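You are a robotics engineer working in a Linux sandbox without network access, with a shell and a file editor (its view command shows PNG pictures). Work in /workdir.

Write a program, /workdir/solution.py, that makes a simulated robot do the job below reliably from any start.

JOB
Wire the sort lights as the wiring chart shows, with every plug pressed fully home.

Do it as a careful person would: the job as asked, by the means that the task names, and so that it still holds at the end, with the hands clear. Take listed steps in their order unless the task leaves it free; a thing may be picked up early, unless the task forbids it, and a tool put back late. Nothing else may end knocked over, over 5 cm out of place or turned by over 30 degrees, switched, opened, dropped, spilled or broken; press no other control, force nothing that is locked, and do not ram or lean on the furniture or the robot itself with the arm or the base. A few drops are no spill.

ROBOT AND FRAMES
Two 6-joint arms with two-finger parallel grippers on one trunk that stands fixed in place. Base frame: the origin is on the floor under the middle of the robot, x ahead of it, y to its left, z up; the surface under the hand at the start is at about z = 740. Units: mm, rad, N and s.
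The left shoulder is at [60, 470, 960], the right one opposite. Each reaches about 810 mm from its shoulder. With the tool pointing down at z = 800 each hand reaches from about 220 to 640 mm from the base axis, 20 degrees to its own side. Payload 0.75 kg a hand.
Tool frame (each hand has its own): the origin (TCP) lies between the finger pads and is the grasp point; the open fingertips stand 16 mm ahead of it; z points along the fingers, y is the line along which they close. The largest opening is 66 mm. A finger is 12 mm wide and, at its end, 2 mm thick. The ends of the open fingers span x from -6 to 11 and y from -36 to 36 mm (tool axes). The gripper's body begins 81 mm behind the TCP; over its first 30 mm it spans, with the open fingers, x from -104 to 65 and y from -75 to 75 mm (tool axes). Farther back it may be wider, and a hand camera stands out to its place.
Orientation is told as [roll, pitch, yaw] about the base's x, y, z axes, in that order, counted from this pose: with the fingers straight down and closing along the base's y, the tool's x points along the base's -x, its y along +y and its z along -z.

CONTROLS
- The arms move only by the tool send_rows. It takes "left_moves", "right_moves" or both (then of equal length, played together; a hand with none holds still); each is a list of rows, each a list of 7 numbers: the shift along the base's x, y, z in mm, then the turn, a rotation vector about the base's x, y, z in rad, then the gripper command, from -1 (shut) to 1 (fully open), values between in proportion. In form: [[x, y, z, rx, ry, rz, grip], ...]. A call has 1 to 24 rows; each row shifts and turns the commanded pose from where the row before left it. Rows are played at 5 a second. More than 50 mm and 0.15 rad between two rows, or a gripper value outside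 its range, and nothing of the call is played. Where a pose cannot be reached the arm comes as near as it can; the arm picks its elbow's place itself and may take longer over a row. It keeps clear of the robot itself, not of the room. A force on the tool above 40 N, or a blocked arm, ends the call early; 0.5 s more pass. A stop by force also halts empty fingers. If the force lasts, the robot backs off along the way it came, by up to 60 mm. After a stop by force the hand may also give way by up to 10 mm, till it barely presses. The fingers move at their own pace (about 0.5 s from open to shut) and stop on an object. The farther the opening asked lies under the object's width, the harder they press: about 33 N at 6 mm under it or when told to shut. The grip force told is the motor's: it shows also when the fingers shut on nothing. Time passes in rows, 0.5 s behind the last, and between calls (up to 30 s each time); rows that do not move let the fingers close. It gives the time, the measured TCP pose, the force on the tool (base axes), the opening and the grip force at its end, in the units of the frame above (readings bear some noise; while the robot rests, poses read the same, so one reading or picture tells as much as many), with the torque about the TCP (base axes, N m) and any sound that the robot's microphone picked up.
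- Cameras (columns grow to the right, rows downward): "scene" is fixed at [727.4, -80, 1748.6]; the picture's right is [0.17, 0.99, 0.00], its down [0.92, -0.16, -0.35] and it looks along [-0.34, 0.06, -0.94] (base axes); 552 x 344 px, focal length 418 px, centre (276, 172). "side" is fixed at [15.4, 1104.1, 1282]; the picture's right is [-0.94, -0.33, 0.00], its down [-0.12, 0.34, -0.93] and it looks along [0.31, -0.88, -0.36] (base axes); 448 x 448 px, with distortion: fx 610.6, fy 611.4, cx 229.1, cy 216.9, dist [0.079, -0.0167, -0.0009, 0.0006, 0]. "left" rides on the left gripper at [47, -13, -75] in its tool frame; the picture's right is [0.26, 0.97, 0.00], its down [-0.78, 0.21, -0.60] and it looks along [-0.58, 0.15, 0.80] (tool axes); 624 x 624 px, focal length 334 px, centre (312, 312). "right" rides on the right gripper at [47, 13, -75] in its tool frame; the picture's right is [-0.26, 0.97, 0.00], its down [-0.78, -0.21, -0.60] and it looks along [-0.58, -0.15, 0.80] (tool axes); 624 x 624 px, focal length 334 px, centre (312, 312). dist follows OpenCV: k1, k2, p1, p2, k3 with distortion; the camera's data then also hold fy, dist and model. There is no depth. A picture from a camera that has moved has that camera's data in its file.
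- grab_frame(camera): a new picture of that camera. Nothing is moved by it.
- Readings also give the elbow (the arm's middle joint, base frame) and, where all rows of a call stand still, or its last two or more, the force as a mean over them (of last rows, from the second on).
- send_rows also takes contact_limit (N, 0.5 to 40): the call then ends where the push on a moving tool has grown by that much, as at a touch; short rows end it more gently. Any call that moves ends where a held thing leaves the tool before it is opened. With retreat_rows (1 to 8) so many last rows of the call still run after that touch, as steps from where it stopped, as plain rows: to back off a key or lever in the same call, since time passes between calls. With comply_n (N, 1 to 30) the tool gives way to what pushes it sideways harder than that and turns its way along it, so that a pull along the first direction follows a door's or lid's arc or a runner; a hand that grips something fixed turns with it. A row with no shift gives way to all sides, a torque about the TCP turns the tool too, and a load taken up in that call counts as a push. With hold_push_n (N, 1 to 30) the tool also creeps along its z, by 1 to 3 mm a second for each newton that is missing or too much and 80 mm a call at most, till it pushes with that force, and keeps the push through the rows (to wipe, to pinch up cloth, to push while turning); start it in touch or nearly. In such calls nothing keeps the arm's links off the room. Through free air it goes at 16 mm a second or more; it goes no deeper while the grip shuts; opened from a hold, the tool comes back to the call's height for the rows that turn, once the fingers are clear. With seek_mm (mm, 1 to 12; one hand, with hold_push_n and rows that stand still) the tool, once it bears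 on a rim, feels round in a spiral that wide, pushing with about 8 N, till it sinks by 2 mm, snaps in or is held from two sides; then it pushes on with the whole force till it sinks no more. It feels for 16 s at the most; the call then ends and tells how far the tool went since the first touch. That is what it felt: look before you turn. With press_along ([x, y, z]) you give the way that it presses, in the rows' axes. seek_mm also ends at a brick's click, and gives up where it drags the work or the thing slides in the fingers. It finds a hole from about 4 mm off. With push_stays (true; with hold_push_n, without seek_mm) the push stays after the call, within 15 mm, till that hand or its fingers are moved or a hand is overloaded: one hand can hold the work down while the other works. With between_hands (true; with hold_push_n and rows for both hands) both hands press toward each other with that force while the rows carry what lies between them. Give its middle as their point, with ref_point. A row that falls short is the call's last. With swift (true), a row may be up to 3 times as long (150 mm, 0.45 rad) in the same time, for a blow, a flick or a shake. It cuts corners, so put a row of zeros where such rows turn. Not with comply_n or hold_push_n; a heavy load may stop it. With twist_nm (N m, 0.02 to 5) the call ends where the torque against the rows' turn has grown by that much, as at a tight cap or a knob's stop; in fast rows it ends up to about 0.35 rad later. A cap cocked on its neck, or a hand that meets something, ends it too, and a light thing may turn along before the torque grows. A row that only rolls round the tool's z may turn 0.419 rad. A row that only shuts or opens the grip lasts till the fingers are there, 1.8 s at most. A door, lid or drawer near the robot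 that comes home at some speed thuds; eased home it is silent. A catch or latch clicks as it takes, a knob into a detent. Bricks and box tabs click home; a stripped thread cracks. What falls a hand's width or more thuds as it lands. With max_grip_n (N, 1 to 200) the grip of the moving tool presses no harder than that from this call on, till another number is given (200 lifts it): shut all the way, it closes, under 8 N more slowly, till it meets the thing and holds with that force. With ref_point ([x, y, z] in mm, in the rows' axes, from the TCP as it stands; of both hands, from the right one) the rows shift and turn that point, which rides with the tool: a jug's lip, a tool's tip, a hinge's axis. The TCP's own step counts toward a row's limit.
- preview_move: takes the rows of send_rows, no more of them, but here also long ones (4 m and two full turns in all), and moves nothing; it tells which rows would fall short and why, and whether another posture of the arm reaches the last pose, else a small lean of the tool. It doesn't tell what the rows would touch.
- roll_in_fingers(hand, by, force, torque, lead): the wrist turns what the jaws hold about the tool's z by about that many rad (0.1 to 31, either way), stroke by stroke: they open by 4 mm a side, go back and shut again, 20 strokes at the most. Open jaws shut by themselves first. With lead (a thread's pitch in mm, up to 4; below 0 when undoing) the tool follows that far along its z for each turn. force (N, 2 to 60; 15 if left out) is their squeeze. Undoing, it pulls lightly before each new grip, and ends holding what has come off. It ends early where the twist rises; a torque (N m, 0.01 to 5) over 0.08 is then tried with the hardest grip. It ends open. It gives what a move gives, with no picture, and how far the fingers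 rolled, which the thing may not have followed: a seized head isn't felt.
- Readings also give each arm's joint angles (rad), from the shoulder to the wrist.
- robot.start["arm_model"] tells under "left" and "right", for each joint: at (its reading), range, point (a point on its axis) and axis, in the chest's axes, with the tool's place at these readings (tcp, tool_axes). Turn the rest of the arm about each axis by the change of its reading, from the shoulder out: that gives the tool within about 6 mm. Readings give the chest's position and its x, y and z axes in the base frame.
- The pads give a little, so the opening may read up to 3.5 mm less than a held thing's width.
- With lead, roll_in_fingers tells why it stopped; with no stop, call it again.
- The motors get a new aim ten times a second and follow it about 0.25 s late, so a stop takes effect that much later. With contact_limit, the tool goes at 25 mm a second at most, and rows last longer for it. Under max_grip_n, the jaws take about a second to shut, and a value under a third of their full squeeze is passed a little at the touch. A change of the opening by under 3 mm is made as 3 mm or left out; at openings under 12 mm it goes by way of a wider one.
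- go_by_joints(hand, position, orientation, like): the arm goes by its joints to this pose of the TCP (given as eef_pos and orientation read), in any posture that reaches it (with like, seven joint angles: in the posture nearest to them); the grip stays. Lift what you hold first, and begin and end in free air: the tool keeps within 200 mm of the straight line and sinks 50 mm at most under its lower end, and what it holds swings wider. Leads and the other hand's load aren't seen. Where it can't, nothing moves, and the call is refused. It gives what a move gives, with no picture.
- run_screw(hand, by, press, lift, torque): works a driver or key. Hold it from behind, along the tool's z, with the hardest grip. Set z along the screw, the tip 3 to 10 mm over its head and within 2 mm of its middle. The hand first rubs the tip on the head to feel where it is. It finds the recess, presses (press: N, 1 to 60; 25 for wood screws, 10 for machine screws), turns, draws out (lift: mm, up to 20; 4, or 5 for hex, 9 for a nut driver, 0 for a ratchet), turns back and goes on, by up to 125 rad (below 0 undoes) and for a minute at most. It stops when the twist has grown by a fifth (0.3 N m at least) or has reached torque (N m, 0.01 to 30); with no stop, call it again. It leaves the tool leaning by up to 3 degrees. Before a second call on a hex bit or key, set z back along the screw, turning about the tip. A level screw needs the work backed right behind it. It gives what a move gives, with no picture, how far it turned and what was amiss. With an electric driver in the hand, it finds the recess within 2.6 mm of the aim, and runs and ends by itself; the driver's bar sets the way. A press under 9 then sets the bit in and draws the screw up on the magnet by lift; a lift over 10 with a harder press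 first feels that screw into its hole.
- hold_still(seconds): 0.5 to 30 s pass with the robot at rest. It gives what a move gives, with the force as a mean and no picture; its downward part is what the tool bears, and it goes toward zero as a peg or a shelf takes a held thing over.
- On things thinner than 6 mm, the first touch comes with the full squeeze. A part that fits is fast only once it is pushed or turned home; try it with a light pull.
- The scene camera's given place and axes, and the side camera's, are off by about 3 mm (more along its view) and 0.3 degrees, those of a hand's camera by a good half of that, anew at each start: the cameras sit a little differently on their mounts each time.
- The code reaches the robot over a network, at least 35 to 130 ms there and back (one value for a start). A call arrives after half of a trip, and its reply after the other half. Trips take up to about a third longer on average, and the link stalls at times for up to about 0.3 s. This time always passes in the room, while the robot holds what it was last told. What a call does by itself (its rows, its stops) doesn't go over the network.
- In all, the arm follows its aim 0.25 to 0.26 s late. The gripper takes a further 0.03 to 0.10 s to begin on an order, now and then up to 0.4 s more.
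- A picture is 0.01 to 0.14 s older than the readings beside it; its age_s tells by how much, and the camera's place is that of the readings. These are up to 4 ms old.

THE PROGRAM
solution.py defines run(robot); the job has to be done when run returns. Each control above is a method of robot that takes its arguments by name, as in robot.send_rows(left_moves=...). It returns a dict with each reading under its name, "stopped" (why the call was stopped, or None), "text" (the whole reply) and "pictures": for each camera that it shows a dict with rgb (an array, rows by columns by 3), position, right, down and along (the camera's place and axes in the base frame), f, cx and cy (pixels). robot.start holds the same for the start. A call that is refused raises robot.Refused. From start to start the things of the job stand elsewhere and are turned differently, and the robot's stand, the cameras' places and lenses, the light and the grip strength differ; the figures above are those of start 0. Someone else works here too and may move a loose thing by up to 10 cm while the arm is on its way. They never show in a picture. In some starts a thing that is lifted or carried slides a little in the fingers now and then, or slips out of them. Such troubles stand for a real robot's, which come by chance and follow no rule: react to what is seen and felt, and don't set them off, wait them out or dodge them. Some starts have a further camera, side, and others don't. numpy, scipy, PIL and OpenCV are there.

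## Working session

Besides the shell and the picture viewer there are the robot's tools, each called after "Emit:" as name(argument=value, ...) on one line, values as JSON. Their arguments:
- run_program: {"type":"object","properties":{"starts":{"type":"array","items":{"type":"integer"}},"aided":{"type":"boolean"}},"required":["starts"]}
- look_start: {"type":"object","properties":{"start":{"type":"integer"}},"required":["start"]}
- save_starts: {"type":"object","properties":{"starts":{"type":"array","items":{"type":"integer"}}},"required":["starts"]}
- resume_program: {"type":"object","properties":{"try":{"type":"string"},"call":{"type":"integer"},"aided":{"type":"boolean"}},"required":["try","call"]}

Start 0 reads:
time_s: 0.0
left_eef_pos: [337.1, 107.8, 1011.8]
left_orientation: [0.011, 0.01, 0.0]
left_force: [0.1, -0.6, 0.0]
left_ft_torque: [0.03, 0.02, -0.04]
left_opening: 65.9
left_grip_force: 0.1
left_joint angles: [0.918, 0.353, 0.0, 1.251, 0.002, 1.553, 0.916]
left_elbow: [157.0, 344.3, 1220.9]
right_eef_pos: [365.2, -204.3, 1020.4]
right_orientation: [-0.007, 0.009, 0.002]
right_force: [0.4, -0.7, -0.8]
right_ft_torque: [0.0, -0.01, -0.05]
right_opening: 65.9
right_grip_force: 0.0
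right_joint angles: [0.716, 0.166, 0.0, 1.491, 0.0, 1.497, 0.714]
right_elbow: [142.0, -398.8, 1246.1]
chest position: [-0.2, -0.2, 960.0]
chest axes: [[1.0, 0.0004, 0.0], [-0.0004, 1.0, 0.0], [0.0, 0.0, 1.0]]
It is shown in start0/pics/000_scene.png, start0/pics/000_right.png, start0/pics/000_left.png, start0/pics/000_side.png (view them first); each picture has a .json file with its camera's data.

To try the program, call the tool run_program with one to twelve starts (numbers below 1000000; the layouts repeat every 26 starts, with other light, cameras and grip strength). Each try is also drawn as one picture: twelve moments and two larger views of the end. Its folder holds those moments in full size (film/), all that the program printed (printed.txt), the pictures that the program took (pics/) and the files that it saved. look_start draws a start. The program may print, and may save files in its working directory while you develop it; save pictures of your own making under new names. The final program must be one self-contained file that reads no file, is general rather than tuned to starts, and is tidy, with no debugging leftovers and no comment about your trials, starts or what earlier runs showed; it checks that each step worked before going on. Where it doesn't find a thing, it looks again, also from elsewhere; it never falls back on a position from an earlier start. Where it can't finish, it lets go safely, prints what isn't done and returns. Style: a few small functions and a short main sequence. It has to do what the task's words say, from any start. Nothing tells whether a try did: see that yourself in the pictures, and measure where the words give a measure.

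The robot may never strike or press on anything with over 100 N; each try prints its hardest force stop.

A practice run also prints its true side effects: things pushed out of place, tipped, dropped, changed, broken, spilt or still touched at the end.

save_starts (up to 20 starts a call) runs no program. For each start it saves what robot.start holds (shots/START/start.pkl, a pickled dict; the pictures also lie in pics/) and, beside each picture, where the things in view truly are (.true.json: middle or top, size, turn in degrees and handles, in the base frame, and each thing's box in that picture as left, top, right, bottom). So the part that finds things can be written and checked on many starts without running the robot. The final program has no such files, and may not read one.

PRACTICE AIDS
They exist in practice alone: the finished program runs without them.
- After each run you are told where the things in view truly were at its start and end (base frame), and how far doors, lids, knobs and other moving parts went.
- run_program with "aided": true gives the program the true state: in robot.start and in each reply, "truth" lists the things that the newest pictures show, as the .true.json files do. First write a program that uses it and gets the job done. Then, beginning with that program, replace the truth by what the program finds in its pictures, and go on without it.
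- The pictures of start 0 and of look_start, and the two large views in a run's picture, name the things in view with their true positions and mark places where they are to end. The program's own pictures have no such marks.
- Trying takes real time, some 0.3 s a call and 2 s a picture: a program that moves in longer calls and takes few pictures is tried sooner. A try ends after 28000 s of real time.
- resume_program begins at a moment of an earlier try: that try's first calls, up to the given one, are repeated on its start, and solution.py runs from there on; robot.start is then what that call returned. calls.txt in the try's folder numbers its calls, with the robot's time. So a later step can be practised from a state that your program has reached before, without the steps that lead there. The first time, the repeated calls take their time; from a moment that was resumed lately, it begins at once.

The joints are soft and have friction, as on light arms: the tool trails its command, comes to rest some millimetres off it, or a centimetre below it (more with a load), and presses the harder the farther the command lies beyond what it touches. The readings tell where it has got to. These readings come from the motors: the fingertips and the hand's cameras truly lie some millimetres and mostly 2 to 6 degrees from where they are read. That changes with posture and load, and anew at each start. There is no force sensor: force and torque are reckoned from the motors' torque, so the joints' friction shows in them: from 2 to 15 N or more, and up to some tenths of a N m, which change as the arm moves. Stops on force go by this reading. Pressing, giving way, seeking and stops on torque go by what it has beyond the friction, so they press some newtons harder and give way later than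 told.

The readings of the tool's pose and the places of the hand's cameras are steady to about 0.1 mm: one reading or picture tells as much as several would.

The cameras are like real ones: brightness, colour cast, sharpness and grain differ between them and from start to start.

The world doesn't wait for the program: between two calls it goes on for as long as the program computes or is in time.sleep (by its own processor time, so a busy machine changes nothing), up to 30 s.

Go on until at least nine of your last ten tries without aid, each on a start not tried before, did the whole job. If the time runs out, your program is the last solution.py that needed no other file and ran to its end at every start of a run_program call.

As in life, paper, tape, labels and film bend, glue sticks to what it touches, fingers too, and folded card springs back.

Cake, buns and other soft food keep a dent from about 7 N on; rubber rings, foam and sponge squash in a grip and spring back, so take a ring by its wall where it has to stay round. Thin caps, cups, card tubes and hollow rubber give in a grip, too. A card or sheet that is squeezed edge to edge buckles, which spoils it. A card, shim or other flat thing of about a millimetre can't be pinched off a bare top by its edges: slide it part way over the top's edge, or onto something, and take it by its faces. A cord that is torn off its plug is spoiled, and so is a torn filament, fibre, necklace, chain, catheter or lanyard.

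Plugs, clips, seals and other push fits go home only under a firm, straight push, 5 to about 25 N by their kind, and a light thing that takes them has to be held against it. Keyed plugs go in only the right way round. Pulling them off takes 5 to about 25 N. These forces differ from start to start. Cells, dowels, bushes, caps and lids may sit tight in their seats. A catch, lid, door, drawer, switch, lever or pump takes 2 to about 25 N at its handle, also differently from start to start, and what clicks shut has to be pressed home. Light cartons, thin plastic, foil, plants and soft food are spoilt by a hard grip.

```bash
cd /workdir; ls -laR . | head -50; cat start0/pics/*.json; nproc; free -g; python3 -c "import cv2, scipy, numpy; print(cv2.__version__, scipy.__version__, numpy.__version__)"
```

```text
.:
total 16
drwxr-xr-x  4 agent agent 4096 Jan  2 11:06 .
drwxr-xr-x 22 root  root  4096 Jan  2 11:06 ..
drwxr-xr-x  2 agent agent 4096 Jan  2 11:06 pics
drwxr-xr-x  3 agent agent 4096 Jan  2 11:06 start0

./pics:
total 8
drwxr-xr-x 2 agent agent 4096 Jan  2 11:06 .
drwxr-xr-x 4 agent agent 4096 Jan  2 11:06 ..

./start0:
total 12
drwxr-xr-x 3 agent agent 4096 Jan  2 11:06 .
drwxr-xr-x 4 agent agent 4096 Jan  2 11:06 ..
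drwxr-xr-x 2 agent agent 4096 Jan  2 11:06 pics

./start0/pics:
total 1616
drwxr-xr-x 2 agent agent   4096 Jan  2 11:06 .
drwxr-xr-x 3 agent agent   4096 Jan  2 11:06 ..
-rw-r--r-- 1 agent agent    195 Jan  1  1970 000_left.json
-rw-r--r-- 1 agent agent 464041 Jan  1  1970 000_left.png
-rw-r--r-- 1 agent agent    198 Jan  1  1970 000_right.json
-rw-r--r-- 1 agent agent 571672 Jan  1  1970 000_right.png
-rw-r--r-- 1 agent agent    194 Jan  1  1970 000_scene.json
-rw-r--r-- 1 agent agent 263548 Jan  1  1970 000_scene.png
-rw-r--r-- 1 agent agent    274 Jan  1  1970 000_side.json
-rw-r--r-- 1 agent agent 319534 Jan  1  1970 000_side.png
{"position": [289.3, 95.0, 1088.0], "right": [-0.2563, 0.9665, 0.0115], "down": [0.7823, 0.2004, 0.5898], "along": [0.5678, 0.1601, -0.8074], "f": 333.5, "cx": 312.0, "cy": 312.0, "age_s": 0.022}{"position": [317.9, -190.1, 1098.0], "right": [0.2533, 0.9673, -0.0112], "down": [0.7822, -0.198, 0.5909], "along": [0.5693, -0.1584, -0.8067], "f": 333.5, "cx": 312.0, "cy": 312.0, "age_s": 0.031}{"position": [727.4, -80.0, 1748.6], "right": [0.1671, 0.9859, 0.0], "down": [0.9248, -0.1568, -0.3466], "along": [-0.3418, 0.0579, -0.938], "f": 417.6, "cx": 276.0, "cy": 172.0, "age_s": 0.094}{"position": [15.4, 1104.1, 1282.0], "right": [-0.9434, -0.3317, 0.0], "down": [-0.1198, 0.3406, -0.9326], "along": [0.3094, -0.8797, -0.361], "f": 610.6, "cx": 229.1, "cy": 216.9, "fy": 611.4, "dist": [0.079, -0.0167, -0.0009, 0.0006, 0], "model": "radial", "age_s": 0.052}2
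               total        used        free      shared  buff/cache   available
Mem:               3           0           3           0           0           3
Swap:              0           0           0
4.12.0 1.16.1 2.3.5
```

View /workdir/start0/pics/000_scene.png

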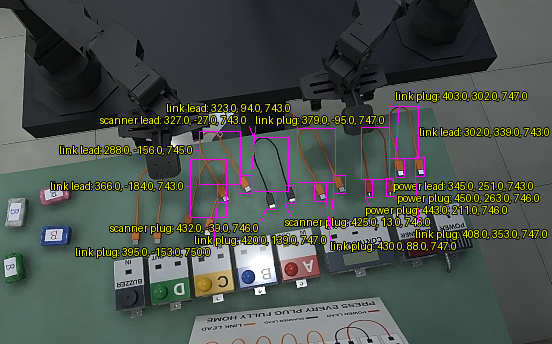

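View /workdir/start0/pics/000_right.png

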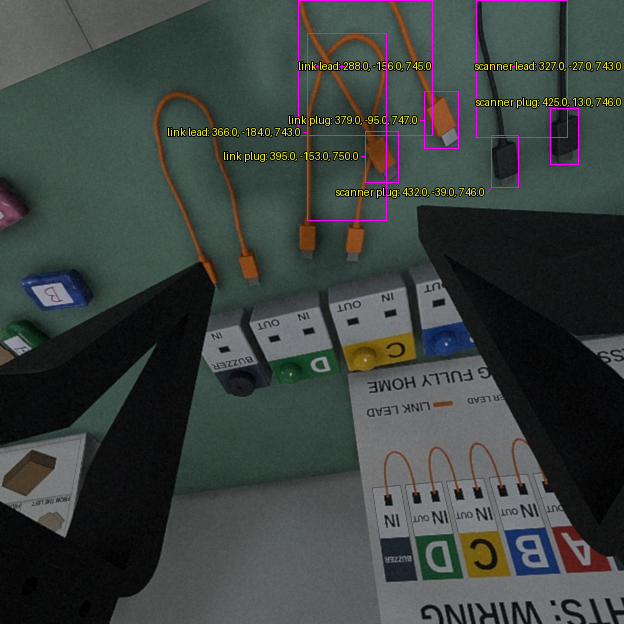

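View /workdir/start0/pics/000_left.png

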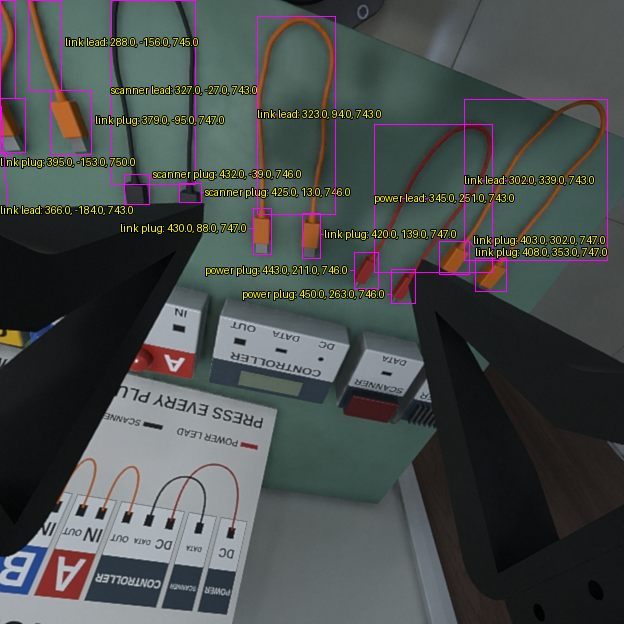

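View /workdir/start0/pics/000_side.png

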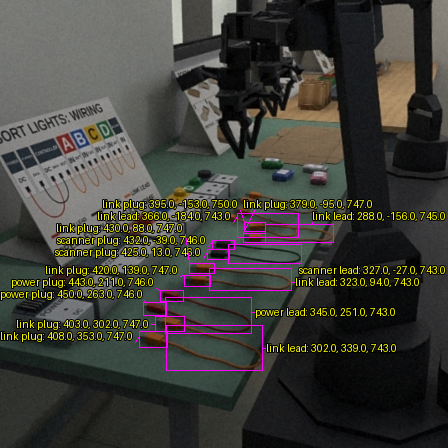

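Emit:
save_starts(starts=[0,1,2,3,4,5,6,7,8,9,10,11,12])

```text
shots/0: start.pkl, pics/000_scene.true.json, pics/000_right.true.json, pics/000_left.true.json, pics/000_side.true.json
shots/1: start.pkl, pics/000_scene.true.json, pics/000_right.true.json, pics/000_left.true.json, pics/000_side.true.json
shots/2: start.pkl, pics/000_scene.true.json, pics/000_right.true.json, pics/000_left.true.json, pics/000_side.true.json
shots/3: start.pkl, pics/000_scene.true.json, pics/000_right.true.json, pics/000_left.true.json, pics/000_side.true.json
shots/4: start.pkl, pics/000_scene.true.json, pics/000_right.true.json, pics/000_left.true.json, pics/000_side.true.json
shots/5: start.pkl, pics/000_scene.true.json, pics/000_right.true.json, pics/000_left.true.json, pics/000_side.true.json
shots/6: start.pkl, pics/000_scene.true.json, pics/000_right.true.json, pics/000_left.true.json, pics/000_side.true.json
shots/7: start.pkl, pics/000_scene.true.json, pics/000_right.true.json, pics/000_left.true.json, pics/000_side.true.json
shots/8: start.pkl, pics/000_scene.true.json, pics/000_right.true.json, pics/000_left.true.json, pics/000_side.true.json
shots/9: start.pkl, pics/000_scene.true.json, pics/000_right.true.json, pics/000_left.true.json, pics/000_side.true.json
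shots/10: start.pkl, pics/000_scene.true.json, pics/000_right.true.json, pics/000_left.true.json, pics/000_side.true.json
shots/11: start.pkl, pics/000_scene.true.json, pics/000_right.true.json, pics/000_left.true.json, pics/000_side.true.json
shots/12: start.pkl, pics/000_scene.true.json, pics/000_right.true.json, pics/000_left.true.json, pics/000_side.true.json
```

Emit:
save_starts(starts=[13,14,15,16,17,18,19,20,21,22,23,24,25])

```text
shots/13: start.pkl, pics/000_scene.true.json, pics/000_right.true.json, pics/000_left.true.json, pics/000_side.true.json
shots/14: start.pkl, pics/000_scene.true.json, pics/000_right.true.json, pics/000_left.true.json, pics/000_side.true.json
shots/15: start.pkl, pics/000_scene.true.json, pics/000_right.true.json, pics/000_left.true.json, pics/000_side.true.json
shots/16: start.pkl, pics/000_scene.true.json, pics/000_right.true.json, pics/000_left.true.json, pics/000_side.true.json
shots/17: start.pkl, pics/000_scene.true.json, pics/000_right.true.json, pics/000_left.true.json, pics/000_side.true.json
shots/18: start.pkl, pics/000_scene.true.json, pics/000_right.true.json, pics/000_left.true.json, pics/000_side.true.json
shots/19: start.pkl, pics/000_scene.true.json, pics/000_right.true.json, pics/000_left.true.json, pics/000_side.true.json
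shots/20: start.pkl, pics/000_scene.true.json, pics/000_right.true.json, pics/000_left.true.json, pics/000_side.true.json
shots/21: start.pkl, pics/000_scene.true.json, pics/000_right.true.json, pics/000_left.true.json, pics/000_side.true.json
shots/22: start.pkl, pics/000_scene.true.json, pics/000_right.true.json, pics/000_left.true.json, pics/000_side.true.json
shots/23: start.pkl, pics/000_scene.true.json, pics/000_right.true.json, pics/000_left.true.json, pics/000_side.true.json
shots/24: start.pkl, pics/000_scene.true.json, pics/000_right.true.json, pics/000_left.true.json, pics/000_side.true.json
shots/25: start.pkl, pics/000_scene.true.json, pics/000_right.true.json, pics/000_left.true.json, pics/000_side.true.json
```

```bash
cd /workdir; ls -la shots/0 shots/0/pics; cat shots/0/pics/000_scene.true.json; echo; python3 -c "
import pickle
d=pickle.load(open('shots/0/start.pkl','rb'))
for k,v in d.items():
    if k=='pictures':
        for c,p in v.items(): print(c,{a:(b if a!='rgb' else b.shape) for a,b in p.items()})
    else: print(k,repr(v))
"
```

```text
shots/0:
total 3444
drwxr-xr-x  3 agent agent    4096 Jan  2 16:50 .
drwxr-xr-x 28 agent agent    4096 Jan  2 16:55 ..
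drwxr-xr-x  2 agent agent    4096 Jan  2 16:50 pics
-rw-r--r--  1 agent agent 3513148 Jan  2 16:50 start.pkl

shots/0/pics:
total 1640
drwxr-xr-x 2 agent agent   4096 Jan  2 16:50 .
drwxr-xr-x 3 agent agent   4096 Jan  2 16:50 ..
-rw-r--r-- 1 agent agent    195 Jan  1  1970 000_left.json
-rw-r--r-- 1 agent agent 461589 Jan  1  1970 000_left.png
-rw-r--r-- 1 agent agent   2948 Jan  1  1970 000_left.true.json
-rw-r--r-- 1 agent agent    198 Jan  1  1970 000_right.json
-rw-r--r-- 1 agent agent 600707 Jan  1  1970 000_right.png
-rw-r--r-- 1 agent agent   2703 Jan  1  1970 000_right.true.json
-rw-r--r-- 1 agent agent    194 Jan  1  1970 000_scene.json
-rw-r--r-- 1 agent agent 253036 Jan  1  1970 000_scene.png
-rw-r--r-- 1 agent agent   2970 Jan  1  1970 000_scene.true.json
-rw-r--r-- 1 agent agent    274 Jan  1  1970 000_side.json
-rw-r--r-- 1 agent agent 319054 Jan  1  1970 000_side.png
-rw-r--r-- 1 agent agent   2970 Jan  1  1970 000_side.true.json
{"time_s": 0.0, "things": [{"name": "power lead", "centre": [345.0, 251.0, 743.0], "corners": [[284.0, 242.0, 742.0], [421.0, 214.0, 746.0], [428.0, 266.0, 746.0], [288.0, 278.0, 742.0]], "top_z": 747.0, "box": [361, 127, 389, 179]}, {"name": "power plug", "centre": [450.0, 263.0, 746.0], "size": [13.0, 13.0, 48.0], "yaw": -98.0, "tilt": 90, "foot_top_z": [740.0, 753.0], "box": [386, 178, 393, 196]}, {"name": "power plug", "centre": [443.0, 211.0, 746.0], "size": [13.0, 13.0, 48.0], "yaw": -98.0, "tilt": 90, "foot_top_z": [740.0, 753.0], "box": [365, 179, 372, 197]}, {"name": "scanner lead", "centre": [327.0, -27.0, 743.0], "corners": [[265.0, -17.0, 742.0], [271.0, -52.0, 742.0], [411.0, -41.0, 746.0], [404.0, 10.0, 746.0]], "top_z": 747.0, "box": [253, 137, 288, 191]}, {"name": "scanner plug", "centre": [425.0, 13.0, 746.0], "size":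 [18.0, 13.0, 47.0], "yaw": -82.0, "tilt": 90, "foot_top_z": [740.0, 753.0], "box": [285, 185, 295, 203]}, {"name": "scanner plug", "centre": [432.0, -39.0, 746.0], "size": [18.0, 13.0, 47.0], "yaw": -82.0, "tilt": 90, "foot_top_z": [740.0, 753.0], "box": [265, 191, 275, 209]}, {"name": "link lead", "centre": [302.0, 339.0, 743.0], "corners": [[238.0, 329.0, 742.0], [380.0, 304.0, 747.0], [386.0, 356.0, 747.0], [242.0, 369.0, 742.0]], "top_z": 747.0, "box": [389, 106, 418, 158]}, {"name": "link plug", "centre": [408.0, 353.0, 747.0], "size": [17.0, 14.0, 49.0], "yaw": -96.0, "tilt": 90, "foot_top_z": [740.0, 754.0], "box": [415, 157, 424, 176]}, {"name": "link plug", "centre": [403.0, 302.0, 747.0], "size": [17.0, 14.0, 49.0], "yaw": -96.0, "tilt": 90, "foot_top_z": [740.0, 754.0], "box": [395, 158, 404, 177]}, {"name": "link lead", "centre": [323.0, 94.0, 743.0], "corners": [[256.0, 104.0, 742.0], [265.0, 66.0, 742.0], [408.0, 84.0, 747.0], [398.0, 135.0, 747.0]], "top_z": 747.0, "box": [297, 128, 335, 182]}, {"name": "link plug", "centre": [420.0, 139.0, 747.0], "size": [17.0, 14.0, 49.0], "yaw": -79.0, "tilt": 90, "foot_top_z": [740.0, 754.0], "box": [333, 175, 345, 193]}, {"name": "link plug", "centre": [430.0, 88.0, 747.0], "size": [17.0, 14.0, 49.0], "yaw": -79.0, "tilt": 90, "foot_top_z": [740.0, 754.0], "box": [314, 182, 326, 201]}, {"name": "link lead", "centre": [288.0, -156.0, 745.0], "corners": [[222.0, -153.0, 741.0], [237.0, -193.0, 741.0], [374.0, -159.0, 752.0], [358.0, -103.0, 747.0]], "top_z": 753.0, "box": [199, 131, 240, 184]}, {"name": "link plug", "centre": [379.0, -95.0, 747.0], "size": [17.0, 14.0, 49.0], "yaw": -70.0, "tilt": 90, "foot_top_z": [740.0, 754.0], "box": [239, 175, 251, 193]}, {"name": "link plug", "centre": [395.0, -153.0, 750.0], "size":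 [17.0, 14.0, 49.0], "yaw": -72.0, "tilt": 85, "foot_top_z": [740.0, 760.0], "box": [217, 184, 229, 202]}, {"name": "link lead", "centre": [366.0, -184.0, 743.0], "corners": [[303.0, -178.0, 742.0], [434.0, -237.0, 747.0], [451.0, -188.0, 747.0], [315.0, -140.0, 742.0]], "top_z": 747.0, "box": [190, 159, 226, 217]}]}
stopped None
text 'time_s: 0.0\nleft_eef_pos: [337.1, 107.8, 1011.8]\nleft_orientation: [0.011, 0.01, 0.0]\nleft_force: [0.1, -0.6, 0.0]\nleft_ft_torque: [0.03, 0.02, -0.04]\nleft_opening: 65.9\nleft_grip_force: 0.1\nleft_joint angles: [0.918, 0.353, 0.0, 1.251, 0.002, 1.553, 0.916]\nleft_elbow: [157.0, 344.3, 1220.9]\nright_eef_pos: [365.2, -204.3, 1020.4]\nright_orientation: [-0.007, 0.009, 0.002]\nright_force: [0.4, -0.7, -0.8]\nright_ft_torque: [0.0, -0.01, -0.05]\nright_opening: 65.9\nright_grip_force: 0.0\nright_joint angles: [0.716, 0.166, 0.0, 1.491, 0.0, 1.497, 0.714]\nright_elbow: [142.0, -398.8, 1246.1]\nchest position: [-0.2, -0.2, 960.0]\nchest axes: [[1.0, 0.0004, 0.0], [-0.0004, 1.0, 0.0], [0.0, 0.0, 1.0]]'
time_s 0.0
left_eef_pos [337.1, 107.8, 1011.8]
left_orientation [0.011, 0.01, 0.0]
left_force [0.1, -0.6, 0.0]
left_ft_torque [0.03, 0.02, -0.04]
left_opening 65.9
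left_grip_force 0.1
left_joint angles [0.918, 0.353, 0.0, 1.251, 0.002, 1.553, 0.916]
left_elbow [157.0, 344.3, 1220.9]
right_eef_pos [365.2, -204.3, 1020.4]
right_orientation [-0.007, 0.009, 0.002]
right_force [0.4, -0.7, -0.8]
right_ft_torque [0.0, -0.01, -0.05]
right_opening 65.9
right_grip_force 0.0
right_joint angles [0.716, 0.166, 0.0, 1.491, 0.0, 1.497, 0.714]
right_elbow [142.0, -398.8, 1246.1]
chest position [-0.2, -0.2, 960.0]
chest axes [[1.0, 0.0004, 0.0], [-0.0004, 1.0, 0.0], [0.0, 0.0, 1.0]]
scene {'position': array([ 727.4,  -80. , 1748.6]), 'right': array([0.1671, 0.9859, 0.    ]), 'down': array([ 0.9248, -0.1568, -0.3466]), 'along': array([-0.3418,  0.0579, -0.938 ]), 'f': 417.6, 'cx': 276.0, 'cy': 172.0, 'age_s': 0.094, 'rgb': (344, 552, 3)}
right {'position': array([ 317.9, -190.1, 1098. ]), 'right': array([ 0.2533,  0.9673, -0.0112]), 'down': array([ 0.7822, -0.198 ,  0.5909]), 'along': array([ 0.5693, -0.1584, -0.8067]), 'f': 333.5, 'cx': 312.0, 'cy': 312.0, 'age_s': 0.031, 'rgb': (624, 624, 3)}
left {'position': array([ 289.3,   95. , 1088. ]), 'right': array([-0.2563,  0.9665,  0.0115]), 'down': array([0.7823, 0.2004, 0.5898]), 'along': array([ 0.5678,  0.1601, -0.8074]), 'f': 333.5, 'cx': 312.0, 'cy': 312.0, 'age_s': 0.022, 'rgb': (624, 624, 3)}
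side {'position': array([  15.4, 1104.1, 1282. ]), 'right': array([-0.9434, -0.3317,  0.    ]), 'down': array([-0.1198,  0.3406, -0.9326]), 'along': array([ 0.3094, -0.8797, -0.361 ]), 'f': 610.6, 'cx': 229.1, 'cy': 216.9, 'fy': 611.4, 'dist': array([ 0.079 , -0.0167, -0.0009,  0.0006,  0.    ]), 'model': 'radial', 'age_s': 0.052, 'rgb': (448, 448, 3)}
arm_model {'left': {'at': [0.91735, 0.35186, 0.0, 1.25175, 0.00244, 1.55282, 0.9156], 'range': [[-3.05433, 3.05433], [-1.81514, 1.22173], [0.0, 0.0], [0.03491, 3.10669], [-3.05433, 3.05433], [-1.8326, 2.19911], [-3.05433, 3.05433]], 'point': [[60.0, 470.0, -48.1], [60.0, 470.0, 0.0], [60.0, 470.0, 0.0], [156.8, 343.5, 261.1], [278.4, 184.8, 254.6], [339.1, 105.5, 251.3], [338.0, 106.6, 146.5]], 'axis': [[0.0, 0.0, -1.0], [0.7939, 0.608, 0.0], [0.0, 0.0, 0.0], [0.7939, 0.608, 0.0], [-0.6077, 0.7935, 0.0328], [0.7939, 0.608, -0.0025], [0.011, -0.0103, 0.9999]], 'slides': [False, False, False, False, False, False, False], 'tcp': [337.0, 107.5, 51.6], 'tool_axes': [[-0.9999, 0.0008, 0.0102], [0.0009, 0.9999, 0.0103], [-0.0102, 0.0103, -0.9999]]}, 'right': {'at': [0.71611, 0.16563, 0.0, 1.49103, 0.0007, 1.49749, 0.71384], 'range': [[-3.05433, 3.05433], [-1.81514, 1.22173], [0.0, 0.0], [0.03491, 3.10669], [-3.05433, 3.05433], [-1.8326, 2.19911], [-3.05433, 3.05433]], 'point': [[60.0, -470.0, -48.0], [60.0, -470.0, 0.0], [60.0, -470.0, 0.0], [141.6, -399.0, 286.1], [291.9, -268.2, 268.9], [367.1, -202.8, 260.3], [366.0, -203.6, 155.6]], 'axis': [[0.0, 0.0, 1.0], [-0.6565, 0.7544, 0.0], [0.0, 0.0, 0.0], [-0.6565, 0.7544, 0.0], [0.7516, 0.654, -0.0858], [-0.6564, 0.7544, 0.0008], [-0.01, -0.0077, -0.9999]], 'slides': [False, False, False, False, False, False, False], 'tcp': [365.2, -204.3, 60.6], 'tool_axes': [[-1.0, -0.0014, 0.0092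], [-0.0014, 1.0, -0.0077], [-0.0092, -0.0077, -0.9999]]}}
```

```bash
cd /workdir; mkdir -p dev; cat > dev/mont.py <<'EOF'
import pickle, numpy as np, cv2, sys
def load(s): return pickle.load(open(f'/workdir/shots/{s}/start.pkl','rb'))
if __name__=='__main__':
    for k,(a,b) in enumerate([(0,9),(9,18),(18,26)]):
        ims=[]
        for s in range(a,b):
            d=load(s); im=d['pictures']['scene']['rgb'][:,:,::-1].copy()
            p=d['pictures']['scene']
            print(s, im.shape, p['position'], p['along'], p['f'], list(d['pictures']), d['left_eef_pos'], d['right_eef_pos'], d['pictures']['left']['f'], d['pictures']['left']['rgb'].shape, d['chest position'], d['arm_model']['left']['point'][1], [k for k in d['pictures']['left'] if k=='dist'])
            im=cv2.resize(im,(552,344))
            cv2.putText(im,str(s),(5,25),0,1,(0,255,255),2)
            ims.append(im)
        while len(ims)<9: ims.append(ims[0]*0)
        cv2.imwrite(f'/workdir/dev/m{k}.png',np.vstack([np.hstack(ims[i:i+3]) for i in (0,3,6)]))
EOF
python3 dev/mont.py
```

```text
0 (344, 552, 3) [ 727.4  -80.  1748.6] [-0.3418  0.0579 -0.938 ] 417.6 ['scene', 'right', 'left', 'side'] [337.1, 107.8, 1011.8] [365.2, -204.3, 1020.4] 333.5 (624, 624, 3) [-0.2, -0.2, 960.0] [60.0, 470.0, 0.0] []
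1 (344, 552, 3) [ 288.  -871.9 1227. ] [ 0.091   0.8912 -0.4444] 377.6 ['scene', 'right', 'left', 'side'] [279.0, 82.5, 1073.6] [313.9, -164.0, 1045.4] 333.5 (624, 624, 3) [0.0, 0.0, 959.9] [60.0, 470.0, 0.0] []
2 (344, 552, 3) [ 386.9  759.9 1367.9] [-0.0069 -0.7761 -0.6306] 464.5 ['scene', 'right', 'left', 'side'] [306.4, 178.2, 1076.0] [343.5, -83.5, 964.7] 333.5 (624, 624, 3) [-0.0, 0.1, 960.1] [60.0, 470.0, 0.0] []
3 (344, 552, 3) [ 190.4 -798.6 1173.6] [ 0.2049  0.8891 -0.4092] 433.2 ['scene', 'right', 'left', 'side'] [362.1, 209.6, 1016.3] [341.4, -93.2, 1018.0] 333.5 (624, 624, 3) [0.0, 0.0, 960.2] [60.0, 470.0, 0.0] []
4 (344, 552, 3) [ 281.3 -748.5 1201.4] [ 0.1111  0.903  -0.415 ] 388.5 ['scene', 'right', 'left', 'side'] [440.8, 349.9, 1023.3] [285.1, -53.4, 1044.5] 333.5 (624, 624, 3) [0.0, -0.0, 960.1] [60.0, 470.0, 0.0] []
5 (344, 552, 3) [ 605.4  149.5 1827.7] [-0.2001 -0.015  -0.9797] 395.1 ['scene', 'right', 'left', 'side'] [340.2, 243.9, 1040.7] [288.5, -31.6, 1045.0] 333.5 (624, 624, 3) [0.1, -0.0, 960.0] [60.0, 470.0, 0.0] []
6 (344, 552, 3) [ 140.8 -733.6 1175.2] [ 0.2556  0.8882 -0.3818] 400.1 ['scene', 'right', 'left', 'side'] [336.7, 248.8, 1076.2] [281.3, -71.0, 1066.9] 333.5 (624, 624, 3) [0.0, 0.0, 959.9] [60.0, 470.0, 0.0] []
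7 (344, 552, 3) [ 799.3  551.2 1414.7] [-0.4569 -0.6183 -0.6395] 427.4 ['scene', 'right', 'left', 'side'] [343.0, 85.6, 965.6] [318.1, -154.4, 1062.1] 333.5 (624, 624, 3) [0.1, 0.1, 960.1] [60.0, 470.0, 0.0] []
8 (344, 552, 3) [ 208.4 -806.5 1062.5] [ 0.2136  0.9395 -0.2678] 421.5 ['scene', 'right', 'left', 'side'] [341.0, 243.3, 1060.7] [344.2, -80.6, 965.0] 333.5 (624, 624, 3) [0.1, -0.1, 960.0] [60.0, 470.0, 0.0] []
9 (344, 552, 3) [ 153.7 -754.7 1076.5] [ 0.2991  0.9144 -0.2728] 431.2 ['scene', 'right', 'left', 'side'] [357.3, 217.7, 1007.0] [352.2, -37.2, 1017.0] 333.5 (624, 624, 3) [-0.1, 0.0, 959.9] [60.0, 470.0, 0.0] []
10 (344, 552, 3) [ 491.2  138.1 1842.3] [-0.1305 -0.0017 -0.9915] 390.9 ['scene', 'right', 'left', 'side'] [386.5, 299.4, 1061.2] [349.6, -53.7, 989.2] 333.5 (624, 624, 3) [0.1, 0.2, 960.0] [60.0, 470.0, 0.0] []
11 (344, 552, 3) [ 154.4 -739.  1165. ] [ 0.2629  0.8867 -0.3803] 386.9 ['scene', 'right', 'left', 'side'] [341.3, 337.7, 1058.1] [353.0, -17.2, 963.7] 333.5 (624, 624, 3) [0.1, 0.1, 959.9] [60.0, 470.0, 0.0] []
12 (344, 552, 3) [  38.7 -704.2 1257.8] [ 0.3934  0.7659 -0.5085] 472.6 ['scene', 'right', 'left', 'side'] [308.9, 173.7, 1065.0] [341.3, -96.7, 1037.1] 333.5 (624, 624, 3) [-0.1, -0.1, 960.0] [60.0, 470.0, 0.0] []
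13 (344, 552, 3) [ 627.5 -163.8 1805.2] [-0.2103  0.186  -0.9598] 338.1 ['scene', 'right', 'left', 'side'] [332.1, 123.1, 1006.9] [269.1, -107.9, 1072.8] 333.5 (624, 624, 3) [-0.0, 0.0, 960.1] [60.0, 470.0, 0.0] []
14 (344, 552, 3) [  33.3 -881.5 1106.7] [ 0.4659  0.8317 -0.3019] 427.6 ['scene', 'right', 'left', 'side'] [285.1, 53.2, 1043.8] [310.8, -170.1, 1097.1] 333.5 (624, 624, 3) [0.1, 0.2, 959.9] [60.0, 470.0, 0.0] []
15 (344, 552, 3) [ 315.9  331.  1755.4] [ 0.1012 -0.2897 -0.9518] 372.5 ['scene', 'right', 'left', 'side'] [317.7, 157.2, 1050.9] [308.0, -175.3, 1060.3] 333.5 (624, 624, 3) [-0.1, -0.0, 960.0] [60.0, 470.0, 0.0] []
16 (344, 552, 3) [ 220.6 -759.4 1105.6] [ 0.2134  0.9267 -0.3092] 415.0 ['scene', 'right', 'left', 'side'] [355.0, 293.1, 1015.0] [285.3, -51.4, 1060.3] 333.5 (624, 624, 3) [0.1, 0.0, 960.2] [60.0, 470.0, 0.0] []
17 (344, 552, 3) [  27.7 -887.7 1087.8] [ 0.477   0.8364 -0.2698] 453.8 ['scene', 'right', 'left', 'side'] [340.9, 95.8, 1027.0] [310.7, -170.0, 1096.1] 333.5 (624, 624, 3) [0.1, -0.1, 959.9] [60.0, 470.0, 0.0] []
18 (344, 552, 3) [  56.3   95.7 1763.3] [ 0.2847 -0.078  -0.9554] 386.1 ['scene', 'right', 'left', 'side'] [381.3, 173.1, 988.2] [313.9, -165.6, 1092.2] 333.5 (624, 624, 3) [0.0, 0.1, 960.0] [60.0, 470.0, 0.0] []
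19 (344, 552, 3) [ 119.6 -766.8 1196.1] [ 0.3308  0.8522 -0.4053] 472.6 ['scene', 'right', 'left', 'side'] [304.9, 180.7, 1076.5] [336.7, -109.1, 1021.1] 333.5 (624, 624, 3) [-0.0, -0.2, 960.1] [60.0, 470.0, 0.0] []
20 (344, 552, 3) [  12.6 -864.1 1075.1] [ 0.5163  0.8127 -0.2701] 435.0 ['scene', 'right', 'left', 'side'] [332.8, 120.8, 999.6] [408.7, -291.8, 1028.7] 333.5 (624, 624, 3) [0.1, -0.1, 960.1] [60.0, 470.0, 0.0] []
21 (344, 552, 3) [  87.7 -152.4 2085.7] [ 0.2473  0.2503 -0.936 ] 472.6 ['scene', 'right', 'left', 'side'] [411.2, 324.9, 1054.8] [348.8, -57.4, 965.0] 333.5 (624, 624, 3) [-0.1, -0.1, 960.0] [60.0, 470.0, 0.0] []
22 (344, 552, 3) [ 542.  -205.5 1781.3] [-0.1105  0.24   -0.9645] 325.8 ['scene', 'right', 'left', 'side'] [299.9, 190.4, 1083.0] [344.3, -79.5, 965.1] 333.5 (624, 624, 3) [-0.1, 0.2, 959.9] [60.0, 470.0, 0.0] []
23 (344, 552, 3) [ 137.6 -766.2 1177.2] [ 0.2619  0.8856 -0.3835] 397.8 ['scene', 'right', 'left', 'side'] [293.0, 199.6, 1097.0] [282.5, -64.9, 1056.3] 333.5 (624, 624, 3) [-0.1, 0.1, 960.1] [60.0, 470.0, 0.0] []
24 (344, 552, 3) [ 162.5 -756.1 1224.5] [ 0.2704  0.8367 -0.4762] 410.5 ['scene', 'right', 'left', 'side'] [343.1, 239.8, 1079.3] [326.7, -137.2, 1058.2] 333.5 (624, 624, 3) [-0.0, -0.1, 960.1] [60.0, 470.0, 0.0] []
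25 (344, 552, 3) [ 328.3 -935.1 1063.4] [ 0.1093  0.9594 -0.2599] 431.2 ['scene', 'right', 'left', 'side'] [339.9, 100.3, 1028.7] [315.4, -161.7, 1071.7] 333.5 (624, 624, 3) [-0.0, -0.1, 959.9] [60.0, 470.0, 0.0] []
```

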